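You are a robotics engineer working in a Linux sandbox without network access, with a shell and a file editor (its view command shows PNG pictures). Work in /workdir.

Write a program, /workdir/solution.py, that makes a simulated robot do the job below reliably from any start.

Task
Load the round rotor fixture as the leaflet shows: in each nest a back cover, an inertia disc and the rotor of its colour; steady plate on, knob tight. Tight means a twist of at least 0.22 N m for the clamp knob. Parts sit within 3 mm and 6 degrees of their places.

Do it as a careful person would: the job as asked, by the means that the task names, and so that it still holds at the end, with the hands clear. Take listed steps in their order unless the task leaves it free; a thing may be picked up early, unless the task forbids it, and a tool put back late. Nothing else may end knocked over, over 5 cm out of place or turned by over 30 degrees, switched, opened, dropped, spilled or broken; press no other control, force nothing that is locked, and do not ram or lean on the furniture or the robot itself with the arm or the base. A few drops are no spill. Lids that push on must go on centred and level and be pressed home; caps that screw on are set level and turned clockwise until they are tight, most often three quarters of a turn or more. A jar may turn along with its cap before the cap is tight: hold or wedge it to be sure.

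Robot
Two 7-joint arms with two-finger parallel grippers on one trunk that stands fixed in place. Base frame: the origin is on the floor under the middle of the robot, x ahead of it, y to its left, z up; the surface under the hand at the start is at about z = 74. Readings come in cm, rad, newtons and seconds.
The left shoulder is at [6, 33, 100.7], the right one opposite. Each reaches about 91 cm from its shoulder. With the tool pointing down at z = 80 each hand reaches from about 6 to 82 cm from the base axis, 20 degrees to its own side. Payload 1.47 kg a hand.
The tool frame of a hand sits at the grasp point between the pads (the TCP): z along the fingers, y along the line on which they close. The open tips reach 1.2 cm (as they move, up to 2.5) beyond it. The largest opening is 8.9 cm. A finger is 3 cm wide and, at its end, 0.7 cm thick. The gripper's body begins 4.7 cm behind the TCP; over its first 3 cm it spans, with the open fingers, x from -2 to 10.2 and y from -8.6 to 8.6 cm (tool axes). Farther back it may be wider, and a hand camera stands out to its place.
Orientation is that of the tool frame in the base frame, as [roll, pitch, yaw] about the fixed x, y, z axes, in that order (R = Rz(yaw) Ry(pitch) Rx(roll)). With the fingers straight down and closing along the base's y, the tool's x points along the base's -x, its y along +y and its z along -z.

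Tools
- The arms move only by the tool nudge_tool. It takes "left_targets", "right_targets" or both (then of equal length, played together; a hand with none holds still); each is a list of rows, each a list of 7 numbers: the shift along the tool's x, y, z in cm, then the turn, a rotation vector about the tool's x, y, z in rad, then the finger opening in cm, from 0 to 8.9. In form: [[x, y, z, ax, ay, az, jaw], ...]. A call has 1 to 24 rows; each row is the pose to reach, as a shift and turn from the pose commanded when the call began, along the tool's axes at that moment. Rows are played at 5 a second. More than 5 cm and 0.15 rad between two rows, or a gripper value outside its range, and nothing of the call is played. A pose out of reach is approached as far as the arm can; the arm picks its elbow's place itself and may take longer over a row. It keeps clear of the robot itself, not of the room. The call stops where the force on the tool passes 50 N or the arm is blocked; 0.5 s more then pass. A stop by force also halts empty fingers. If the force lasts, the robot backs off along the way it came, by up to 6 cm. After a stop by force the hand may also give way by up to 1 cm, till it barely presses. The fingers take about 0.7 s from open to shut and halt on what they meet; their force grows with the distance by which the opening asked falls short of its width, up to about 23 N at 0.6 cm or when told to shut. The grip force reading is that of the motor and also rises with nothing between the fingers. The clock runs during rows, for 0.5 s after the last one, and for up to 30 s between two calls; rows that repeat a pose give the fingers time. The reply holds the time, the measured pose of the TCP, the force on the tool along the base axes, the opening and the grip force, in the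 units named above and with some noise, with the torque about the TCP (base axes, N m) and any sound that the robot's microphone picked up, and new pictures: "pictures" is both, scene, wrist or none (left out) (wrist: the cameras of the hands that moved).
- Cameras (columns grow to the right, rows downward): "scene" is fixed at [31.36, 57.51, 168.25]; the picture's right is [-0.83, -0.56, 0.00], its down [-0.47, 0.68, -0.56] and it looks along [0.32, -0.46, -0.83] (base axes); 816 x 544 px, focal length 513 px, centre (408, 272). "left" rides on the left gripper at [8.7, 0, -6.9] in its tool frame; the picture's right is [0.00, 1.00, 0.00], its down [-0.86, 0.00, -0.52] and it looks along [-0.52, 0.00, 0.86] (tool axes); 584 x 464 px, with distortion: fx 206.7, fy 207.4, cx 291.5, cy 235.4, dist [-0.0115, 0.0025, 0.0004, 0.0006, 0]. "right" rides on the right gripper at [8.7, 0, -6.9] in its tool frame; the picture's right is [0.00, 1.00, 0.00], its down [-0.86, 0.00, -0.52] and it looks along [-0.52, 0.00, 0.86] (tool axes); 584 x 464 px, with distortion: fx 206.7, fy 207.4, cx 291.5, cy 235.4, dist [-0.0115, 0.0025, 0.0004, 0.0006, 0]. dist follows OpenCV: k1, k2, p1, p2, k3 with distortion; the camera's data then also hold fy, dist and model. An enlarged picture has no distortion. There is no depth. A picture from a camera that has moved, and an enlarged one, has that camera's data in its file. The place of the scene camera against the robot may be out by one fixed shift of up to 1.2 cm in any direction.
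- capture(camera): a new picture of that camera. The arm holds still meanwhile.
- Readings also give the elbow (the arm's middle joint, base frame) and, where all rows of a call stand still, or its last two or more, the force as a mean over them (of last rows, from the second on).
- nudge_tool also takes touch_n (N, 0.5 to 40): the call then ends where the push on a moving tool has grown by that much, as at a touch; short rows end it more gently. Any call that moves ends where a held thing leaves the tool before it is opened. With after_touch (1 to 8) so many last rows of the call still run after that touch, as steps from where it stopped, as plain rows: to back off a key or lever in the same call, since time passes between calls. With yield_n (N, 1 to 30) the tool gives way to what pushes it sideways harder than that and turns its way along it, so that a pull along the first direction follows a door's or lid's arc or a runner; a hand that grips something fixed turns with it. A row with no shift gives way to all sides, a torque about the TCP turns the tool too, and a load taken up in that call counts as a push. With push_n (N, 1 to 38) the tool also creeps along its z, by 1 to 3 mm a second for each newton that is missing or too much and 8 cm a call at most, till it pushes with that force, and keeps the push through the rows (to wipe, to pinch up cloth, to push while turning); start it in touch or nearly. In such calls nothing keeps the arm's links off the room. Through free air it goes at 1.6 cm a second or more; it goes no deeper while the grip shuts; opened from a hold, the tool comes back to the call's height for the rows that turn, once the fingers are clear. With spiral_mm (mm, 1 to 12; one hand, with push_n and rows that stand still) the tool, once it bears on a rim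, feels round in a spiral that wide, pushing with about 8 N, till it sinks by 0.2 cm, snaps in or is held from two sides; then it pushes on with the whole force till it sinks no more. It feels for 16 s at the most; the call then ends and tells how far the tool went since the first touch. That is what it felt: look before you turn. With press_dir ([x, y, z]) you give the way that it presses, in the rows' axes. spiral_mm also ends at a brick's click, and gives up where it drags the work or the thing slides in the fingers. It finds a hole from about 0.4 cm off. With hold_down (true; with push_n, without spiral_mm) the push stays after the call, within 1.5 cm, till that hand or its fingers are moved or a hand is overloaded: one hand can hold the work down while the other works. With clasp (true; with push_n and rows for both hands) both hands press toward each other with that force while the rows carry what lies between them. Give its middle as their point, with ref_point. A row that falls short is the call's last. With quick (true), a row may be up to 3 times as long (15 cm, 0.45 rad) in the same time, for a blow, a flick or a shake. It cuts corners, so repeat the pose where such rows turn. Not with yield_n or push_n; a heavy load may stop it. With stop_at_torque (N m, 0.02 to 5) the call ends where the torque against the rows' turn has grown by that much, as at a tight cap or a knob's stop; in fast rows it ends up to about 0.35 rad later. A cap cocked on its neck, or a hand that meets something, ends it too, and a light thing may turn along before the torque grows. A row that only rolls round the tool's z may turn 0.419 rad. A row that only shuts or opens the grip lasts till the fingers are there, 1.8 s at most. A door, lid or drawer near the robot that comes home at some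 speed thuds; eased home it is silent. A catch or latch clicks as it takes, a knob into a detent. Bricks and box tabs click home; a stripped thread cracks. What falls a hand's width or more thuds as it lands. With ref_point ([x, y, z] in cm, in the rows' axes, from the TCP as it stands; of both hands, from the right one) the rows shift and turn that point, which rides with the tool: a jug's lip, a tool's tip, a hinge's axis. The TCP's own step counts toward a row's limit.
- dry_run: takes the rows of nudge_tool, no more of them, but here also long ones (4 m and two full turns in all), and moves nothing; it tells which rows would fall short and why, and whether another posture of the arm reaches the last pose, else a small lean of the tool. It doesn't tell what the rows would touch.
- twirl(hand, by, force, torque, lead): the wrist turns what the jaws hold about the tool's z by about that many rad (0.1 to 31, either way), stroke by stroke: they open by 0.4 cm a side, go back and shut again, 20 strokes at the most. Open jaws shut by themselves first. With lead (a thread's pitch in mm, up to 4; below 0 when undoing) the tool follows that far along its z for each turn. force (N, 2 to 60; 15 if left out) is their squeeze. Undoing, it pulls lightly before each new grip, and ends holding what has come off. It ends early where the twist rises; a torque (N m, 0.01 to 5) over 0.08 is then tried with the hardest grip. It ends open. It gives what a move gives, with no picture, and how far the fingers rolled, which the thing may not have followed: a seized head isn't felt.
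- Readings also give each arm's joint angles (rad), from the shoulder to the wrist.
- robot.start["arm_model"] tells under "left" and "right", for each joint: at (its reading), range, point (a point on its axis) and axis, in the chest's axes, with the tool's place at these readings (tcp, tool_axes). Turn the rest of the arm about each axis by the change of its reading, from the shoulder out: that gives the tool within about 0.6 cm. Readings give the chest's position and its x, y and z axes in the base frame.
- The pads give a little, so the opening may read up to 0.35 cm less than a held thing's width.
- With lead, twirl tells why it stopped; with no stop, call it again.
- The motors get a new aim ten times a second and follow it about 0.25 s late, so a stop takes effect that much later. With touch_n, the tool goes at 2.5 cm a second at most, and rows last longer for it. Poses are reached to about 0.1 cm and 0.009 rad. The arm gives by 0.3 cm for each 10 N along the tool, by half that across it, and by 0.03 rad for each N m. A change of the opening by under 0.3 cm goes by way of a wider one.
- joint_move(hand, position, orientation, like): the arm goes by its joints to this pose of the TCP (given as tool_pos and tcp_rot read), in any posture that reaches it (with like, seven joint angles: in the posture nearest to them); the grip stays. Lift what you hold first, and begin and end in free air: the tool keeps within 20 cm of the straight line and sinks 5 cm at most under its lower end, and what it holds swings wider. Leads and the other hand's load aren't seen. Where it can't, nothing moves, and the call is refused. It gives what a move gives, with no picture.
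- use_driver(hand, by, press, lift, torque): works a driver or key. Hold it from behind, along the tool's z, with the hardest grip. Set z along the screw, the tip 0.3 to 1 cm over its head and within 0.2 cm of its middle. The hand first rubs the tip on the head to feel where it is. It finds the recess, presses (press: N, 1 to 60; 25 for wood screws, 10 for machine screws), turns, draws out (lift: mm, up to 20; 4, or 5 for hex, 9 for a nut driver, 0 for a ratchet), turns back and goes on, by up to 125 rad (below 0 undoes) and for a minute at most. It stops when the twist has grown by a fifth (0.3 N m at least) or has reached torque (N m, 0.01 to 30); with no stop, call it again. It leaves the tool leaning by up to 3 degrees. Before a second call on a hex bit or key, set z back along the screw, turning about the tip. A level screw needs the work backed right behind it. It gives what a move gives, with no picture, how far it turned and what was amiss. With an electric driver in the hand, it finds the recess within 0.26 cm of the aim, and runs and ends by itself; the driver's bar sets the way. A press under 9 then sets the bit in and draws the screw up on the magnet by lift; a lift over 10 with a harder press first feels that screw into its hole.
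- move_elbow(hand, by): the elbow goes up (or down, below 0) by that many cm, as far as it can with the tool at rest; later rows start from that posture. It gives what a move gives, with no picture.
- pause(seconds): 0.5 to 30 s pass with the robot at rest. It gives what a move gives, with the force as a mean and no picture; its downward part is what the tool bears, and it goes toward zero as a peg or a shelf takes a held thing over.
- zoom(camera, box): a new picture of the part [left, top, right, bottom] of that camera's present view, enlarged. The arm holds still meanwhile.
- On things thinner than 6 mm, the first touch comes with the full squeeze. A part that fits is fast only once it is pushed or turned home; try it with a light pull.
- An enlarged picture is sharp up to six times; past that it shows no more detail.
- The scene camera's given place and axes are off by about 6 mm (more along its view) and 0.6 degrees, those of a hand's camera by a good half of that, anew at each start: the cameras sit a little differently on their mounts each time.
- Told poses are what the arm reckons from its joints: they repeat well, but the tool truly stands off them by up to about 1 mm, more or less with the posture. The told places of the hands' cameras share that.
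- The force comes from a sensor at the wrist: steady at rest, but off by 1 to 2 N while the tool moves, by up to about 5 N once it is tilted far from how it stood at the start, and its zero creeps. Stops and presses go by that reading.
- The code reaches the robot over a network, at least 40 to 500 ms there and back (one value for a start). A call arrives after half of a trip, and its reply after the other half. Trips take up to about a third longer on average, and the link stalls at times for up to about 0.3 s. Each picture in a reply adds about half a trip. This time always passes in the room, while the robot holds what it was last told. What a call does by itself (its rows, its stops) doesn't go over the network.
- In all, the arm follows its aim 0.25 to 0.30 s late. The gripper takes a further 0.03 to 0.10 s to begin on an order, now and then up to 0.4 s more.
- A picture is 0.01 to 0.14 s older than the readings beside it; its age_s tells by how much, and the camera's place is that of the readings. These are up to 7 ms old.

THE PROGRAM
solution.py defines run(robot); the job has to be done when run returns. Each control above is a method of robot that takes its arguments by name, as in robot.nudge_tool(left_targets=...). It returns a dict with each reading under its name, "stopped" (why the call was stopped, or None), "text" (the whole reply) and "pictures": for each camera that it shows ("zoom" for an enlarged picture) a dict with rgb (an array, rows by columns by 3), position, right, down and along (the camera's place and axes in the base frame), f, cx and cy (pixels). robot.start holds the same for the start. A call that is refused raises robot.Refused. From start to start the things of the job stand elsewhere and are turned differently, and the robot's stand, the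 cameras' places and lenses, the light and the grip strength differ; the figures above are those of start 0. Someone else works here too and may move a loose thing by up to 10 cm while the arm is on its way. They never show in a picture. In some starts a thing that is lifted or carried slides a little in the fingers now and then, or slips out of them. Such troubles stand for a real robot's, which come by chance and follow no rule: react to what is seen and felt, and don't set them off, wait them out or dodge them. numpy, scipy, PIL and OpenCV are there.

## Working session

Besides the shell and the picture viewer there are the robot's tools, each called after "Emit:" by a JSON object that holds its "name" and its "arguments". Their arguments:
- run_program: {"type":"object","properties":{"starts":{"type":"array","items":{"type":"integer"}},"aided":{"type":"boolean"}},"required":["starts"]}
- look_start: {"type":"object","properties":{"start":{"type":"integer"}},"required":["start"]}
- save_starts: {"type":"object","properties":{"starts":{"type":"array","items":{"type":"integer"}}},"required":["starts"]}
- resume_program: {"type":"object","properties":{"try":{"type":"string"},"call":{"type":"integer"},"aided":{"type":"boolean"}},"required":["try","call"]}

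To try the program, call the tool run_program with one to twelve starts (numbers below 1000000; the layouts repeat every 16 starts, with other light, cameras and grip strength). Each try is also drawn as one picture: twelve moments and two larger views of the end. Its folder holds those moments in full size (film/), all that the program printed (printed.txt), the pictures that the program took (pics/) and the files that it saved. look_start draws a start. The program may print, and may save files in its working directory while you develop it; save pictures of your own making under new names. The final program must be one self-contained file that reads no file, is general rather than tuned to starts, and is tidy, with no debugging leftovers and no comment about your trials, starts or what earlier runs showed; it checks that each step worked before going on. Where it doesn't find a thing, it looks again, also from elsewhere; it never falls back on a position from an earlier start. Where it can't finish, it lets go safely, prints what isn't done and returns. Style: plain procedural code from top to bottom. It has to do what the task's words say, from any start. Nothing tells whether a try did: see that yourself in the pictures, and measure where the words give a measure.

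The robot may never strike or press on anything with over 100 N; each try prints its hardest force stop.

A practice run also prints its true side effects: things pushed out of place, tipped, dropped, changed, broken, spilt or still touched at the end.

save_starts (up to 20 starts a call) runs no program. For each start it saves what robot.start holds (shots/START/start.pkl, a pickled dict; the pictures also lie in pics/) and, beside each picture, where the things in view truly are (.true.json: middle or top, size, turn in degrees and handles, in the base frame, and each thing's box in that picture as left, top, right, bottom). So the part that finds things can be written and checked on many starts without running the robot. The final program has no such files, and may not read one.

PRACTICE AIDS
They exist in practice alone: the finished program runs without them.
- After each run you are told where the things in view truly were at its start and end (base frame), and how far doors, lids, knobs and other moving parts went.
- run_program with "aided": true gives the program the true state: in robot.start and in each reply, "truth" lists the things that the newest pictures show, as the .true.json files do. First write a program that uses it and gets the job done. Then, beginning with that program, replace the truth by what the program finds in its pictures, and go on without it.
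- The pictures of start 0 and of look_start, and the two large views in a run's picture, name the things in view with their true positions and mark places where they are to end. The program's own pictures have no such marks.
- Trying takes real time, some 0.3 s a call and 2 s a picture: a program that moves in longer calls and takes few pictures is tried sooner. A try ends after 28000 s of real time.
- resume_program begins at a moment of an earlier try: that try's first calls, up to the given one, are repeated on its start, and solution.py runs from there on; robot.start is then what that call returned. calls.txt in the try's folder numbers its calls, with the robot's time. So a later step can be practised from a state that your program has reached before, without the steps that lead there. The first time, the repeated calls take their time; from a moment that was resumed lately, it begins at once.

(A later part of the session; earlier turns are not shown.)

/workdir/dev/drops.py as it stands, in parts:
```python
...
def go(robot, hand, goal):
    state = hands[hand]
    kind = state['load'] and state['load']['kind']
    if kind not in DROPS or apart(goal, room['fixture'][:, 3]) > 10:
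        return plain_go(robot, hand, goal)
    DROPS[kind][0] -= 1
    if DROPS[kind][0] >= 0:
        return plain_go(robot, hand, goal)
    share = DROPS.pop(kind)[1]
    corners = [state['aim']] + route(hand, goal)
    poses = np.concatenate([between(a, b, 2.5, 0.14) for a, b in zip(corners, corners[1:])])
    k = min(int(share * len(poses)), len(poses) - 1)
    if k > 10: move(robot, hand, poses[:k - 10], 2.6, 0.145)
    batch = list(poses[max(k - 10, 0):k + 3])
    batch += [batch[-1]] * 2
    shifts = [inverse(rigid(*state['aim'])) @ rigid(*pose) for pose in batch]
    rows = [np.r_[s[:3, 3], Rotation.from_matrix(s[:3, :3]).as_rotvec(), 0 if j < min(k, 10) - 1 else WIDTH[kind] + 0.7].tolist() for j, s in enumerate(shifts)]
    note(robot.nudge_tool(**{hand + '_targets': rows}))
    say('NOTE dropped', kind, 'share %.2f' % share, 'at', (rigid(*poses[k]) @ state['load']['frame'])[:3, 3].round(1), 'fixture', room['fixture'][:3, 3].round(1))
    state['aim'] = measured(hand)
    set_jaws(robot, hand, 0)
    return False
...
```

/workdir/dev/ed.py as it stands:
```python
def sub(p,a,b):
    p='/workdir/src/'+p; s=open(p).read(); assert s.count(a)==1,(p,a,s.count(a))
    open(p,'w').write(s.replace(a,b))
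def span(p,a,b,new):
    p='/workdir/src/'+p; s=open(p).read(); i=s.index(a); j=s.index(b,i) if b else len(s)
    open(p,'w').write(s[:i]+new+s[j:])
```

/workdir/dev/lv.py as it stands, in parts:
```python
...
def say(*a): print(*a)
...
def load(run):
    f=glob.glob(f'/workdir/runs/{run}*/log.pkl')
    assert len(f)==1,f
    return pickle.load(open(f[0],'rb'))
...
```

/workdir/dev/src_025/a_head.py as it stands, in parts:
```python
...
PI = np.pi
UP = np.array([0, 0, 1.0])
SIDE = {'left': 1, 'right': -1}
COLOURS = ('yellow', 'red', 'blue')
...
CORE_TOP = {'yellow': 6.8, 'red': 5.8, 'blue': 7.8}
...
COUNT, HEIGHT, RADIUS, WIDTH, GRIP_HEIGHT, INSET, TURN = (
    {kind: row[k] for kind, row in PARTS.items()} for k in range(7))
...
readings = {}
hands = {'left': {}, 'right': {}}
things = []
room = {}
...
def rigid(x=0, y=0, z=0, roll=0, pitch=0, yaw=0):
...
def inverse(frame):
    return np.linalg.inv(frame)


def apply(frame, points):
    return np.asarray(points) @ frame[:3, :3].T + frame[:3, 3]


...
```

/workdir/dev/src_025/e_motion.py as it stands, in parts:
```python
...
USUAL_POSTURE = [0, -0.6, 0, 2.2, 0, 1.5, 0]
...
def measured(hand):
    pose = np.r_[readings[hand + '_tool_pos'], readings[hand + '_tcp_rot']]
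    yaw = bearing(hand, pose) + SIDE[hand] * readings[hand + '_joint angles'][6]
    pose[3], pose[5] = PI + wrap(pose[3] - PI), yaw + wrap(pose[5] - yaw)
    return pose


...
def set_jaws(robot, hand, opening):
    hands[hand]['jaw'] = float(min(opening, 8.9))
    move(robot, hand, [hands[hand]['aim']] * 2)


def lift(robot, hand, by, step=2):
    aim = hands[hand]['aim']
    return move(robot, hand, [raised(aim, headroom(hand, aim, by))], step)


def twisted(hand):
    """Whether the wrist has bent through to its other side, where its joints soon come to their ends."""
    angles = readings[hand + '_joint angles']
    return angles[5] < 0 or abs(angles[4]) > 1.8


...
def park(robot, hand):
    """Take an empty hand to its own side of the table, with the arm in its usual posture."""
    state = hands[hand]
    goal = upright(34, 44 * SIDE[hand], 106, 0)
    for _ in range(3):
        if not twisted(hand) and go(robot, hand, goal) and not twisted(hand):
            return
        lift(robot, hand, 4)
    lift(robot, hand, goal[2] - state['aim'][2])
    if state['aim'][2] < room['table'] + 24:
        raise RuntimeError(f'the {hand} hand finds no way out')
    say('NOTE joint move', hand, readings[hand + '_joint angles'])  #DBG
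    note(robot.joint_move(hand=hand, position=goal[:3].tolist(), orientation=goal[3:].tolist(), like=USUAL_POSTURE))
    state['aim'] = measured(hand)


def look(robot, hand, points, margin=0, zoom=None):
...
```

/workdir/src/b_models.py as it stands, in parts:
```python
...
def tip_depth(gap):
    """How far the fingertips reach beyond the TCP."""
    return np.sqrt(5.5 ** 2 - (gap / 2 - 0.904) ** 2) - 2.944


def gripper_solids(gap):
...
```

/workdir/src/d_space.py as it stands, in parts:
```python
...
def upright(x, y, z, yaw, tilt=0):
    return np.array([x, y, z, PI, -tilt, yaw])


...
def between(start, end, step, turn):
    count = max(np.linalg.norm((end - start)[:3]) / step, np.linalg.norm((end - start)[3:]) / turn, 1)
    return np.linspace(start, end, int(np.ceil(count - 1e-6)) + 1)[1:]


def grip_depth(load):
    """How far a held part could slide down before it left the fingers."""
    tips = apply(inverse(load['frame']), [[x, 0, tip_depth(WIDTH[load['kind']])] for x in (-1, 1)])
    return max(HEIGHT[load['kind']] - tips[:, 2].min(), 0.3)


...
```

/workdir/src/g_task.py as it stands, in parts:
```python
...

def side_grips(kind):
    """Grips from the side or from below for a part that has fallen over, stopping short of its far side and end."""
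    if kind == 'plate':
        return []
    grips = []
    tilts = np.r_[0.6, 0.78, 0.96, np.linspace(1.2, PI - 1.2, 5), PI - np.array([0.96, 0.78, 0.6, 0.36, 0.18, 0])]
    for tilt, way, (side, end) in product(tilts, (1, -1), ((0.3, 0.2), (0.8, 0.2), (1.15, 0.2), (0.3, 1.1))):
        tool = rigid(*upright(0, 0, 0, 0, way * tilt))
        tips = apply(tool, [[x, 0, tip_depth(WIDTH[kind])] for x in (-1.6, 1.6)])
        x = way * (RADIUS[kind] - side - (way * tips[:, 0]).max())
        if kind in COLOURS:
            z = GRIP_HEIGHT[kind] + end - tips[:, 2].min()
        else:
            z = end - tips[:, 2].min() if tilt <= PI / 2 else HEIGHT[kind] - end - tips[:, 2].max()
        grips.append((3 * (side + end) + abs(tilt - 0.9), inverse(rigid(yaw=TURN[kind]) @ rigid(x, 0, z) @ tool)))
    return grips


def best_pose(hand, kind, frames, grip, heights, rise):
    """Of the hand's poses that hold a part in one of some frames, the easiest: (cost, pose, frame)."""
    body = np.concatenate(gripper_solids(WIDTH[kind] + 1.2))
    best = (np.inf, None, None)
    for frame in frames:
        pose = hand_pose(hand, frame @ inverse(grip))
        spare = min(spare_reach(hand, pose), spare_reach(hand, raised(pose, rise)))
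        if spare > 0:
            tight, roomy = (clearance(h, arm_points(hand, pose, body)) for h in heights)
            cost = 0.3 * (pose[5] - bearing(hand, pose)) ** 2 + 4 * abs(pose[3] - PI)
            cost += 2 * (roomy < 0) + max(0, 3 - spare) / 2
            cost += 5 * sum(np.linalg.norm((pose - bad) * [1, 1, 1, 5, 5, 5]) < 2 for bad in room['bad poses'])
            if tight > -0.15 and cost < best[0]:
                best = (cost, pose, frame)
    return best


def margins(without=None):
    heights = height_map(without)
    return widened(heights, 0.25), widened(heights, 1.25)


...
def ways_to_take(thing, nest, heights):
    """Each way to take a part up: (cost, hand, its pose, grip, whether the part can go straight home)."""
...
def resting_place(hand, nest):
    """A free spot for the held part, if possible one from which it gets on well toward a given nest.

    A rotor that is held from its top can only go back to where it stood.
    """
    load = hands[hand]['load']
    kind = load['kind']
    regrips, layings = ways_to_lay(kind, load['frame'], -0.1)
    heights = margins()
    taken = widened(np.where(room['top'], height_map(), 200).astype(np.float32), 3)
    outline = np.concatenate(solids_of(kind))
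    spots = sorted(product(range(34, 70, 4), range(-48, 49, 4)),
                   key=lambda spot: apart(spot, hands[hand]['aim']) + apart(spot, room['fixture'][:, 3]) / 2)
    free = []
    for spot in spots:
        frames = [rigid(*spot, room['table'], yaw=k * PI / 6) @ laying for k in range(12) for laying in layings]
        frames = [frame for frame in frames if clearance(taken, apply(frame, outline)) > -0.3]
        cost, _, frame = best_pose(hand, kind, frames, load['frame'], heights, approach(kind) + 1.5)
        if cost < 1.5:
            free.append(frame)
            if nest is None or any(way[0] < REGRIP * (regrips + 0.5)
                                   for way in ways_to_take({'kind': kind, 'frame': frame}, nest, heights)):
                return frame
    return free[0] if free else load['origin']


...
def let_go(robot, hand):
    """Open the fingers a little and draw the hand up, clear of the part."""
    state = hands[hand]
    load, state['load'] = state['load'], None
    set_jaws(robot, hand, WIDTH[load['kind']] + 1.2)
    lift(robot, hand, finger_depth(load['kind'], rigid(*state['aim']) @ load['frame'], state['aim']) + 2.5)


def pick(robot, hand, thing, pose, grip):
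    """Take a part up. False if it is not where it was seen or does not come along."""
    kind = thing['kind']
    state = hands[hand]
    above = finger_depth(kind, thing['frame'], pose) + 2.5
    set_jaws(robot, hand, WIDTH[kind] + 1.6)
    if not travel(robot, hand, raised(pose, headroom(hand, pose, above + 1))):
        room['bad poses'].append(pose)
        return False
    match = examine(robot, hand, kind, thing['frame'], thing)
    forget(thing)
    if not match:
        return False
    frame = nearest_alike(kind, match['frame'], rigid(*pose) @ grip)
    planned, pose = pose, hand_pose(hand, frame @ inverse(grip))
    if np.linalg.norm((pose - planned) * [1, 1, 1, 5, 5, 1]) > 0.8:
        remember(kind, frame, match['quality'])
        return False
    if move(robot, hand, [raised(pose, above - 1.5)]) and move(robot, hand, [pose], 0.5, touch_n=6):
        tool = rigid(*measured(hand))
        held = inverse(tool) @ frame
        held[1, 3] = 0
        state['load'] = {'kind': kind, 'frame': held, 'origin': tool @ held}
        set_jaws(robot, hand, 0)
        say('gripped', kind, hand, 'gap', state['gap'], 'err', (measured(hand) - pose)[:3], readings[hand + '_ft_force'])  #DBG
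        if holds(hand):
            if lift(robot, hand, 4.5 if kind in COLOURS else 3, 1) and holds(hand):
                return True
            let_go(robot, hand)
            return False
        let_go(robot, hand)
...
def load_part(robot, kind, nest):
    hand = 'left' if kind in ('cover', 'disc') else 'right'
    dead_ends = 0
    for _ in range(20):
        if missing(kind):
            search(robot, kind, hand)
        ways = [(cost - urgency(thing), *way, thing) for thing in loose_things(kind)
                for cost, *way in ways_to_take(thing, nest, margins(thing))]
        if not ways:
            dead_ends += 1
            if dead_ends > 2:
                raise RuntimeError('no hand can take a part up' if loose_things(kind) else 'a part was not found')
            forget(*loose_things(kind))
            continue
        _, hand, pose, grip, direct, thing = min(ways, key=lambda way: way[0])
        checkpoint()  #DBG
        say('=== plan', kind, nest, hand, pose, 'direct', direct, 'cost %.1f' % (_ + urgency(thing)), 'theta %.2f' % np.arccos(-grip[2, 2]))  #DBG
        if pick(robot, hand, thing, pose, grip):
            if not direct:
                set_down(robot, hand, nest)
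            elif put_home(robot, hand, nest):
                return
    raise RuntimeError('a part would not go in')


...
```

```bash
cd /workdir; python3 - <<'E'
import sys; sys.path.insert(0,'dev')
from ed import *
sub('d_space.py',"""    count = max(np.linalg.norm((end - start)[:3]) / step, np.linalg.norm((end - start)[3:]) / turn, 1)
""","""    roll, pitch, yaw = abs(end - start)[3:]
    count = max(np.linalg.norm((end - start)[:3]) / step, np.hypot(roll + yaw, pitch) / turn, 1)
""")
sub('d_space.py',"return max(HEIGHT[load['kind']] - tips[:, 2].min(), 0.3)","return np.clip(HEIGHT[load['kind']] - tips[:, 2].min(), 0.3, 5.2)")
span('e_motion.py','def twisted','def go(','''def wrist_flipped(hand):
    angles = readings[hand + '_joint angles']
    return angles[5] < 0 or abs(angles[4]) > 1.8


def twisted(hand):
    """Whether the upper arm or the wrist has turned so far that some joint may soon come to its end."""
    return wrist_flipped(hand) or abs(readings[hand + '_joint angles'][2]) > 1.3


def travel(robot, hand, goal):
    """Go to a pose along a free way, with the other hand parked. True if the hand got there."""
    other = 'right' if hand == 'left' else 'left'
    if hands[other]['aim'][1] * SIDE[other] < 30 or hands[other]['aim'][2] < 100:
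        park(robot, other)
    if hands[hand]['load'] or not twisted(hand):
        arrived = go(robot, hand, goal)
        if hands[hand]['load'] or not twisted(hand):
            return arrived
    park(robot, hand)
    return go(robot, hand, goal)


''')
sub('e_motion.py',"""        if not twisted(hand) and go(robot, hand, goal) and not twisted(hand):
            return
        lift(robot, hand, 4)
    lift(robot, hand, goal[2] - state['aim'][2])
""","""        if not wrist_flipped(hand) and go(robot, hand, goal):
            break
        lift(robot, hand, 4)
    else:
        lift(robot, hand, goal[2] - state['aim'][2])
""")
sub('e_motion.py',"    say('NOTE joint move', hand, readings[hand + '_joint angles'])  #DBG\n","    if twisted(hand): say('NOTE joint move', hand, readings[hand + '_joint angles'])  #DBG\n")
sub('e_motion.py',"""like=USUAL_POSTURE))
    state['aim'] = measured(hand)
""","""like=USUAL_POSTURE))
    state['aim'] = measured(hand)
    say('parked', hand, state['aim'], readings[hand + '_joint angles'], readings['stopped'])  #DBG
""")
span('g_task.py','def side_grips','def best_pose','''def side_grips(kind):
    """Grips from the side or from below for a part that has fallen over, stopping short of its far side and end.

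    A rotor is taken by its core, where it is balanced, or else by its shaft.
    """
    if kind == 'plate':
        return []
    grips = []
    tilts = np.r_[0.6, 0.78, 0.96, np.linspace(1.2, PI - 1.2, 5), PI - np.array([0.96, 0.78, 0.6, 0.36, 0.18, 0])]
    for tilt, way, (side, end) in product(tilts, (1, -1), ((0.3, 0.2), (0.8, 0.2), (1.15, 0.2), (0.3, 1.1))):
        tool = rigid(*upright(0, 0, 0, 0, way * tilt))
        tips = apply(tool, [[x, 0, tip_depth(WIDTH[kind])] for x in (-1.6, 1.6)])
        x = way * (RADIUS[kind] - side - (way * tips[:, 0]).max())
        if kind not in COLOURS:
            places = [(0, end - tips[:, 2].min() if tilt <= PI / 2 else HEIGHT[kind] - end - tips[:, 2].max())]
        else:
            core = (2.4 + CORE_TOP[kind] - np.cos(tilt)) / 2 + 0.2 - end - tips[:, 2].mean()
            shaft = GRIP_HEIGHT[kind] + end - tips[:, 2].min()
            places = [(0, core)] * (side < 1 and tilt < 2.7) + [(3, shaft)] * (tilt < 1.6)
        grips += [(drawback + 3 * (side + end) + abs(tilt - 0.9), inverse(rigid(yaw=TURN[kind]) @ rigid(x, 0, z) @ tool))
                  for drawback, z in places]
    return grips


def width(kind, grip):
    """How wide a part is where a grip holds it."""
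    by_core = kind in COLOURS and apply(inverse(grip), 2 * UP)[2] < CORE_TOP[kind]
    return 2 * RADIUS[kind] if by_core else WIDTH[kind]


''')
sub('g_task.py',"""(cost, pose, frame).\"\"\"
    body = np.concatenate(gripper_solids(WIDTH[kind] + 1.2))""","""(cost, pose, frame).\"\"\"
    body = np.concatenate(gripper_solids(width(kind, grip) + 1.2))""")
sub('g_task.py',"""    body = np.concatenate(gripper_solids(WIDTH[kind] + 1.2))
    for regrips""","""    body = np.concatenate(gripper_solids(width(kind, grip) + 1.2))
    for regrips""")
sub('g_task.py',"""    load = hands[hand]['load']
    return abs(hands[hand]['gap'] - WIDTH[load['kind']]) < 0.45""","""    return abs(hands[hand]['gap'] - hands[hand]['load']['width']) < 0.45""")
sub('g_task.py',"set_jaws(robot, hand, WIDTH[load['kind']] + 1.2)","set_jaws(robot, hand, max(load['width'], state['gap']) + 1.2)")
sub('g_task.py',"set_jaws(robot, hand, WIDTH[kind] + 1.6)","set_jaws(robot, hand, width(kind, grip) + 1.6)")
sub('g_task.py',"{'kind': kind, 'frame': held, 'origin': tool @ held}","{'kind': kind, 'frame': held, 'width': width(kind, grip), 'origin': tool @ held}")
E
sed -i 's/WIDTH\[kind\] + 0.7/state["load"]["width"] + 0.7/' dev/drops.py
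cat > /tmp/t.py <<'E'
import sys; sys.path.insert(0,'dev')
from lv import *
for run,n in (('028_start46',38),('028_start49',38),('028_start52',39),('028_start52',49),('028_start52',68),('028_start44',34),('026_start33',37)):
    L=load(run); v=L['views'][n]; room.update(L['room']); room['bad poses']=[]
    S=L['states'][min(L['states'])]
    for h in hands: hands[h].update(S['hands'][h])
    things[:]=v['things']; tag,kind,frame,g,q=v['shows'][0]
    t=time.time(); ways=sorted(ways_to_take({'kind':kind,'frame':frame},COLOURS.index(kind),margins()),key=lambda w:w[0])
    print(run,kind,len(ways),'ways %.1fs'%(time.time()-t))
    for c,h,p,g,d in ways[:2]: print('   %.1f'%c,h,p,'direct',d,'width',width(kind,g),'theta %.2f'%np.arccos(-g[2,2]),g[0,2].round(2))
E
python3 /tmp/t.py; python3 dev/t_cover.py
```

```text
Traceback (most recent call last):
  File "/tmp/t.py", line 8, in <module>
    t=time.time(); ways=sorted(ways_to_take({'kind':kind,'frame':frame},COLOURS.index(kind),margins()),key=lambda w:w[0])
                               ~~~~~~~~~~~~^^^^^^^^^^^^^^^^^^^^^^^^^^^^^^^^^^^^^^^^^^^^^^^^^^^^^^^^^^^
  File "<string>", line 112, in ways_to_take
  File "<string>", line 48, in side_grips
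TypeError: can't multiply sequence by non-int of type 'numpy.bool'
Traceback (most recent call last):
  File "/workdir/dev/t_cover.py", line 33, in <module>
    f=rolled(kind); ways=ways_to_take({'kind':kind,'frame':f},COLOURS.index(kind),hs)
                         ~~~~~~~~~~~~^^^^^^^^^^^^^^^^^^^^^^^^^^^^^^^^^^^^^^^^^^^^^^^^
  File "<string>", line 112, in ways_to_take
  File "<string>", line 48, in side_grips
TypeError: can't multiply sequence by non-int of type 'numpy.bool'
```

```bash
cd /workdir; ls; ls src dev; wc -l src/*; cat dev/build.sh
```

```text
dev
pics
runs
shots
show_truth.py
solution.py
src
start0
dev:
build.sh
collect.py
drops.py
ed.py
events.py
exp_drop.py
exp_reach.py
fallback_019.py
lay.py
lib0.py
lib1.py
lv.py
meas0.py
meas1.py
meas2.py
meas3.py
meas4.py
meas5.py
ortho.py
resume.py
sheet.py
src_019
src_022
src_025
t_cal.py
t_common.py
t_cover.py
t_hunt.py
t_hunt2.py
t_reg.py
t_shape.py
t_shape2.py
t_shape3.py
t_step.py
t_survey.py
vis0.py

src:
a_head.py
b_models.py
c_vision.py
d_space.py
e_motion.py
f_find.py
g_task.py
z_debug.py
   81 src/a_head.py
  228 src/b_models.py
  158 src/c_vision.py
  150 src/d_space.py
  136 src/e_motion.py
  266 src/f_find.py
  470 src/g_task.py
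   57 src/z_debug.py
 1546 total
#!/bin/bash
cd /workdir
if [ "$1" = final ]; then cat src/[a-y]_*.py | grep -v '#DBG' > solution.py; else cat src/[a-z]_*.py > solution.py; fi
python3 -c "import ast;ast.parse(open('solution.py').read())" && wc -l solution.py
```

```bash
cd /workdir; cat src/a_head.py src/b_models.py
```

```text
"""Load the round rotor fixture: covers, discs, rotors, steady plate, clamp knob.

Lengths are in cm and angles in rad. A part's frame has its origin in the middle
of its underside and z along its axis. A hand's pose is [x, y, z, roll, pitch, yaw];
its yaw is the side on which the camera stands and is never wrapped.
"""
from itertools import product

import cv2
import numpy as np
from scipy.optimize import least_squares
from scipy.spatial.transform import Rotation

PI = np.pi
UP = np.array([0, 0, 1.0])
SIDE = {'left': 1, 'right': -1}
COLOURS = ('yellow', 'red', 'blue')
NEST_RADIUS = 6.6
PLATTER_HEIGHT = 2.6
POST_SHOULDER = 10.2
STUD_TOP = 13.85
CORE_TOP = {'yellow': 6.8, 'red': 5.8, 'blue': 7.8}

# For each kind of part: how many there are, its height, how high its axis is when it lies on its side,
# the width at which it is gripped, how far above its underside the fingertips end, how far behind
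# their middle its axis stays, and by how much the hand is turned against it.
PARTS = {'cover': (3, 1.8, 2.85, 5.7, 0.62, 0.45, 0),
         'disc': (3, 1.4, 2.1, 4.2, 0.55, 0.45, 0),
         'plate': (1, 2.2, None, 3.3, 0.95, 0, PI / 3),
         'knob': (1, 2.4, 1.75, 3.5, 0.5, 0, PI / 8),
         **{colour: (1, 12.5, 1.42, 1.2, max(7.3, CORE_TOP[colour] + 0.5), 0, 0) for colour in COLOURS}}
COUNT, HEIGHT, RADIUS, WIDTH, GRIP_HEIGHT, INSET, TURN = (
    {kind: row[k] for kind, row in PARTS.items()} for k in range(7))

BRIGHT = np.array([1, 1, 1]) / 3
DARK = -BRIGHT
EITHER = np.zeros(3)
WARM = np.array([1.0, 0, -1])
TINT = {'yellow': np.array([0.5, 0.5, -1]), 'red': np.array([1, -0.5, -0.5]),
        'blue': np.array([-0.7, -0.3, 1])}

readings = {}
hands = {'left': {}, 'right': {}}
things = []
room = {}


# Geometry

def rigid(x=0, y=0, z=0, roll=0, pitch=0, yaw=0):
    cr, cp, cy = np.cos([roll, pitch, yaw])
    sr, sp, sy = np.sin([roll, pitch, yaw])
    return np.array([[cy * cp, cy * sp * sr - sy * cr, cy * sp * cr + sy * sr, x],
                     [sy * cp, sy * sp * sr + cy * cr, sy * sp * cr - cy * sr, y],
                     [-sp, cp * sr, cp * cr, z],
                     [0, 0, 0, 1]])


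def inverse(frame):
    return np.linalg.inv(frame)


def apply(frame, points):
    return np.asarray(points) @ frame[:3, :3].T + frame[:3, 3]


def wrap(angle, period=2 * PI):
    return (angle + period / 2) % period - period / 2


def heading(frame):
    return np.arctan2(frame[1, 0], frame[0, 0])


def toward(angle):
    return np.array([np.cos(angle), np.sin(angle), 0])


def apart(a, b):
    return np.hypot(a[0] - b[0], a[1] - b[1])


# The edges that each thing shows, given the eye's place and the upward direction in the thing's frame.
# An edge is a row: a point, its tangent, and how the colour on its left differs from that on its right.

def line(a, b, shade, count):
    a, b = np.array(a, float), np.array(b, float)
    along = (np.arange(count)[:, None] + 0.5) / count
    return np.c_[a + along * (b - a), np.tile(np.r_[(b - a) / np.linalg.norm(b - a), shade], (count, 1))]


def arc(centre, radius, shade, count, middle=0, half=PI):
    a = middle + half * (2 * (np.arange(count) + 0.5) / count - 1)
    c, s = np.cos(a), np.sin(a)
    return np.c_[centre + radius * np.c_[c, s, 0 * a], -s, c, 0 * a, np.tile(shade, (count, 1))]


def moved(frame, edges):
    return np.c_[apply(frame, edges[:, :3]), edges[:, 3:6] @ frame[:3, :3].T, edges[:, 6:]]


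def facing(eye, radius):
    """The direction of the eye from a cylinder's axis, and half of the arc that faces it."""
    return np.arctan2(eye[1], eye[0]), np.arccos(min(1, radius / (np.hypot(eye[0], eye[1]) + 1e-6)))


def flanks(eye, radius, low, high, shade, count):
    a, half = facing(eye, radius)
    if half < 0.5:
        return np.zeros((0, 9))
    left, right = radius * toward(a + half), radius * toward(a - half)
    return np.r_[line(left + low * UP, left + high * UP, shade, count),
                 line(right + high * UP, right + low * UP, shade, count)]


def turned_over(kind):
    return rigid(z=HEIGHT[kind], pitch=PI)


def fixture_edges(eye):
    edges = []
    for nest, colour in enumerate(COLOURS):
        for side in range(4):
            rib = rigid(yaw=nest * 2 * PI / 3) @ rigid(NEST_RADIUS) @ rigid(yaw=side * PI / 2) @ rigid(3.18)
            for face in (rib, rib @ rigid(yaw=PI)):
                x, _, z = apply(inverse(face), eye)
                out, up = max((0.25, 0), (0.25, 0.33), (0.09, 0.5), key=lambda p: p[0] + (0.25 - x) / z * p[1])
                edges.append(moved(face, line([out, -1.7, up], [out, 1.7, up], TINT[colour], 6)))
    return np.concatenate(edges)


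def seen_from_side(eye, up):
    return abs(up[2]) < 0.7 and abs(eye[2] - 1) < 0.55 * np.linalg.norm(eye)


def cover_edges(eye, up):
    if seen_from_side(eye, up):
        side = rigid(yaw=round(facing(eye, 1)[0] / (PI / 2)) * PI / 2)
        return moved(side, np.r_[line([2.85, -2.4, 0.02], [2.85, 2.4, 0.02], WARM, 12),
                                 line([2.85, 2.4, 1.78], [2.85, -2.4, 1.78], WARM, 12),
                                 line([2.85, 2.4, 0.1], [2.85, 2.4, 1.7], EITHER, 5),
                                 line([2.85, -2.4, 1.7], [2.85, -2.4, 0.1], EITHER, 5),
                                 line([2.85, -2.4, 1.28], [2.85, 2.4, 1.28], DARK, 8)])
    bearing_height = 1.29 if eye[2] > 0 else 1.8
    edges = [arc(bearing_height * UP, 0.873, DARK, 12), arc(bearing_height * UP, 0.698, BRIGHT, 12)]
    for side in range(4):
        turn = rigid(yaw=side * PI / 2)
        edges += [moved(turn, line([2.82, -half, 1.8], [2.82, half, 1.8], shade, 5))
                  for half, shade in ((2.4, WARM), (2, EITHER))]
        if eye[2] > 0:
            edges.append(moved(turn, arc([2.25, 2.25, 1.8], 0.255, DARK, 12)))
    return moved(rigid() if eye[2] > 0 else turned_over('cover'), np.concatenate(edges))


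def disc_edges(eye, up):
    face = rigid() if eye[2] > 0.7 else turned_over('disc')
    a, half = facing(apply(face, eye), 2.1)
    if seen_from_side(eye, up):
        return moved(face, np.r_[arc(0 * UP, 2.03, DARK, 16, a, half), arc(1.4 * UP, 2.03, BRIGHT, 16, a, half),
                                 flanks(apply(face, eye), 2.096, 0.2, 1.2, DARK, 5)])
    return moved(face, np.r_[arc(1.4 * UP, 0.71, BRIGHT, 32), arc(1.4 * UP, 0.581, DARK, 12, a, 1.2),
                             arc(1.3 * UP, 2.096, DARK, 28, a + PI, PI - half),
                             arc(0.07 * UP, 2.096, DARK, 16, a, half)])


def behind_star(eye, points, low, high):
    """For each point, whether the line of sight through it meets the knob's star-shaped grip."""
    rays = (points - eye) / np.linalg.norm(points - eye, axis=1, keepdims=True)
    enter, leave = (((z - points[:, 2]) / (rays[:, 2] + 1e-9)).clip(-4, 4) for z in (low, high))
    x, y, z = (points + np.linspace(enter, leave, 25)[..., None] * rays).T
    radius = 1.892 - 0.296 * abs(wrap(np.arctan2(y, x), PI / 4)) / (PI / 8)
    return ((np.hypot(x, y) < radius) & (low - 0.01 < z) & (z < high + 0.01)).any(axis=1)


def knob_edges(eye):
    slope = (eye[2] - 1.5) / (apart(eye, UP) + 1e-6)
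    low, high = 0.6 + 0.12 * min(1, abs(slope)), 2.37
    shade = DARK + 0.5 * WARM
    corners = [(1.596 if k % 2 else 1.892) * toward(k * PI / 8) for k in range(3)]
    lobe = [line(a + z * UP, b + z * UP, shade, 4) for a, b in zip(corners, corners[1:]) for z in (low, high)]
    if abs(slope) < 1.2:
        lobe.append(line(corners[0] + 0.9 * UP, corners[0] + 2.2 * UP, shade, 5))
    edges = np.concatenate([moved(rigid(yaw=k * PI / 4), np.concatenate(lobe)) for k in range(8)])
    points = edges[:, :3]
    left = np.cross(eye - points, edges[:, 3:6])
    left *= 0.04 / np.linalg.norm(left, axis=1, keepdims=True)
    outline = 1 * behind_star(eye, points + left, low, high) - behind_star(eye, points - left, low, high)
    edges[:, 6:] *= outline[:, None]
    a, _ = facing(eye, 1)
    if slope < -0.25:
        past_boss = apart((points + (eye - points) * points[:, 2:] / (points[:, 2:] - eye[2])).T, UP) > 1.15
        return np.r_[edges[(outline != 0) & past_boss], arc(0.04 * UP, 1.09, EITHER, 16), arc(0.06 * UP, 0.43, BRIGHT, 10)]
    if slope < 0.3:
        return np.r_[edges[outline != 0], arc(0.03 * UP, 1.1, EITHER, 8, a, 0.9), flanks(eye, 1.1, 0.05, 0.4, EITHER, 2)]
    return edges[outline != 0]


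def plate_edges(eye):
    edges = [arc(2.2 * UP, 0.617, DARK, 12), arc(2.2 * UP, 1.648, BRIGHT + WARM, 8, facing(eye, 1)[0] + PI, 1.3)]
    centre = np.array([NEST_RADIUS, 0, 0.72])
    for arm in range(3):
        turn = rigid(yaw=arm * 2 * PI / 3)
        a, half = facing(apply(inverse(turn), eye) - centre, 1.39)
        rim = arc(centre, 1.39, TINT['yellow'], 24, 0, 2.3)
        rim[(rim[:, :3] - centre) @ toward(a) > 1.39 * np.cos(half), 2] = 0.2
        edges.append(moved(turn, np.r_[rim, arc(centre, 0.68, -TINT['yellow'], 8, a, 1.2),
                                       line([5, 0.74, 0.72], [2.4, 0.74, 0.72], BRIGHT + WARM, 4),
                                       line([2.4, -0.74, 0.72], [5, -0.74, 0.72], BRIGHT + WARM, 4)]))
    return np.concatenate(edges)


def rotor_edges(eye, up, colour):
    a, half = facing(eye, 0.6)
    tint = TINT[colour]
    edges = [flanks(eye, 0.609, 8.5, 9.6, tint, 4), arc(8.4 * UP, 0.609, tint, 8, a, 0.7 * half),
             arc(9.81 * UP, 0.609, -tint, 8, a, 0.7 * half), flanks(eye, 1.42, 3, CORE_TOP[colour] - 0.4, EITHER, 6),
             arc(2.93 * UP, 1.42, EITHER, 10, a, 0.7 * facing(eye, 1.42)[1])]
    if eye[2] > 14:
        edges.append(arc(12.5 * UP, 0.418, tint, 20))
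    if up[2] < 0.7:
        edges += [flanks(eye, 0.6, 10, 12.3, EITHER, 4), flanks(eye, 0.4, 0.2, 2, EITHER, 4),
                  arc(0.05 * UP, 0.4, WARM, 3, a, 0.6), arc(12.4 * UP, 0.6, -WARM, 3, a, 0.6)]
    return np.concatenate(edges)


def holder_edges(eye):
    corners = np.array([[9, -3, 0], [9, 3, 0], [-9, 3, 0], [-9, -3, 0], [9, -3, 0]])
    edges = []
    for a, b in zip(corners, corners[1:]):
        lift = 0.05 * UP if np.cross(b - a, UP) @ (eye - a) > 0 else 2.87 * UP
        edges.append(line(a + lift, b + lift, WARM, int(apart(a, b))))
    return np.concatenate(edges)


def edges_of(kind, eye, up):
    if kind in COLOURS:
        return rotor_edges(eye, up, kind)
    if kind in ('cover', 'disc'):
        return (cover_edges if kind == 'cover' else disc_edges)(eye, up)
    return {'fixture': fixture_edges, 'plate': plate_edges, 'knob': knob_edges, 'holder': holder_edges}[kind](eye)


# The room that things and hands take up: convex solids, each given by points on its surface.

def block(x0, x1, y0, y1, z0, z1):
    axes = [np.linspace(a, b, int(np.ceil(abs(b - a))) + 1) for a, b in ((x0, x1), (y0, y1), (z0, z1))]
    points = np.stack(np.meshgrid(*axes), axis=-1).reshape(-1, 3)
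    return points[((points == points.min(0)) | (points == points.max(0))).any(1)]


def drum(radius, low, high):
    rim = arc(0 * UP, radius, EITHER, max(10, int(7 * radius)))[:, :3]
    return np.concatenate([rim + z * UP for z in np.linspace(low, high, int(high - low) + 2)])


def solids_of(kind):
    if kind in COLOURS:
        return [drum(0.6, 0, 12.5), drum(1.43, 2.4, CORE_TOP[kind])]
    if kind == 'plate':
        arm = [block(1, 6, -0.75, 0.75, 0, 0.75), drum(1.4, 0, 0.75) + [NEST_RADIUS, 0, 0]]
        return [drum(1.65, 0, 2.2)] + [apply(rigid(yaw=k * 2 * PI / 3), s) for k in range(3) for s in arm]
    if kind == 'fixture':
        ribs = [apply(rigid(yaw=k * 2 * PI / 3) @ rigid(NEST_RADIUS) @ rigid(yaw=side * PI / 2),
                      block(2.93, 3.43, -2, 2, 0, 0.5)) for k in range(3) for side in range(4)]
        return ribs + [block(-11.5, 11.5, -11.5, 11.5, -PLATTER_HEIGHT, -1.6), drum(10.9, -1.6, 0),
                       drum(1, 0, POST_SHOULDER), drum(0.5, POST_SHOULDER, STUD_TOP)]
    return {'cover': [block(-2.85, 2.85, -2.85, 2.85, 0, 1.8)], 'disc': [drum(2.1, 0, 1.4)],
            'knob': [drum(1.9, 0, 2.4)], 'holder': [block(-9, 9, -3, 3, 0, 2.9)]}[kind]


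def solids_at(kind, frame):
    return [apply(frame, solid) for solid in solids_of(kind)]


def points_at(kind, frame):
    return np.concatenate(solids_at(kind, frame))


def rests(kind):
    """A part's frames when it lies about the origin of a level surface: upright, on its side, upside down."""
    if kind == 'plate':
        return [rigid()]
    on_side = rigid(z=RADIUS[kind], pitch=PI / 2) @ rigid(z=-HEIGHT[kind] / 2, yaw=-TURN[kind])
    if kind in COLOURS:
        return [on_side]
    return [rigid(), on_side] + ([] if kind == 'disc' else [turned_over(kind)])


def middle_of(kind, frame):
    return apply(frame, HEIGHT.get(kind, 0) / 2 * UP)


def tip_depth(gap):
    """How far the fingertips reach beyond the TCP."""
    return np.sqrt(5.5 ** 2 - (gap / 2 - 0.904) ** 2) - 2.944


def gripper_solids(gap):
    half, tip = gap / 2, tip_depth(gap)
    knuckle = 5.4 + 0.72 * half
    finger = [block(-1.6, 1.6, half, half + 0.7, tip - 1.2, tip),
              block(-1.6, 1.6, half, half + 1.3, tip - 4.5, tip - 1.2),
              block(-1.6, 1.6, half + 0.7, half + 2.5, -4.4, tip - 3),
              block(-1.6, 1.6, half + 0.7, (half + 2.5 + knuckle) / 2, -4.4, -2.5),
              block(-1.6, 1.6, 2, knuckle, -8, -4)]
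    body = [block(-2, 2, -5.1, 5.1, -6, -4.4), block(-3.75, 3.75, -5.1, 5.1, -16, -6), drum(5.5, -30, -16)[::3],
            block(-5.6, -3.75, -1.6, 1.6, -11.9, -8.2), block(3.75, 10.9, -1.8, 1.8, -10, -6.3)]
    return finger + [solid * [1, -1, 1] for solid in finger] + body
```

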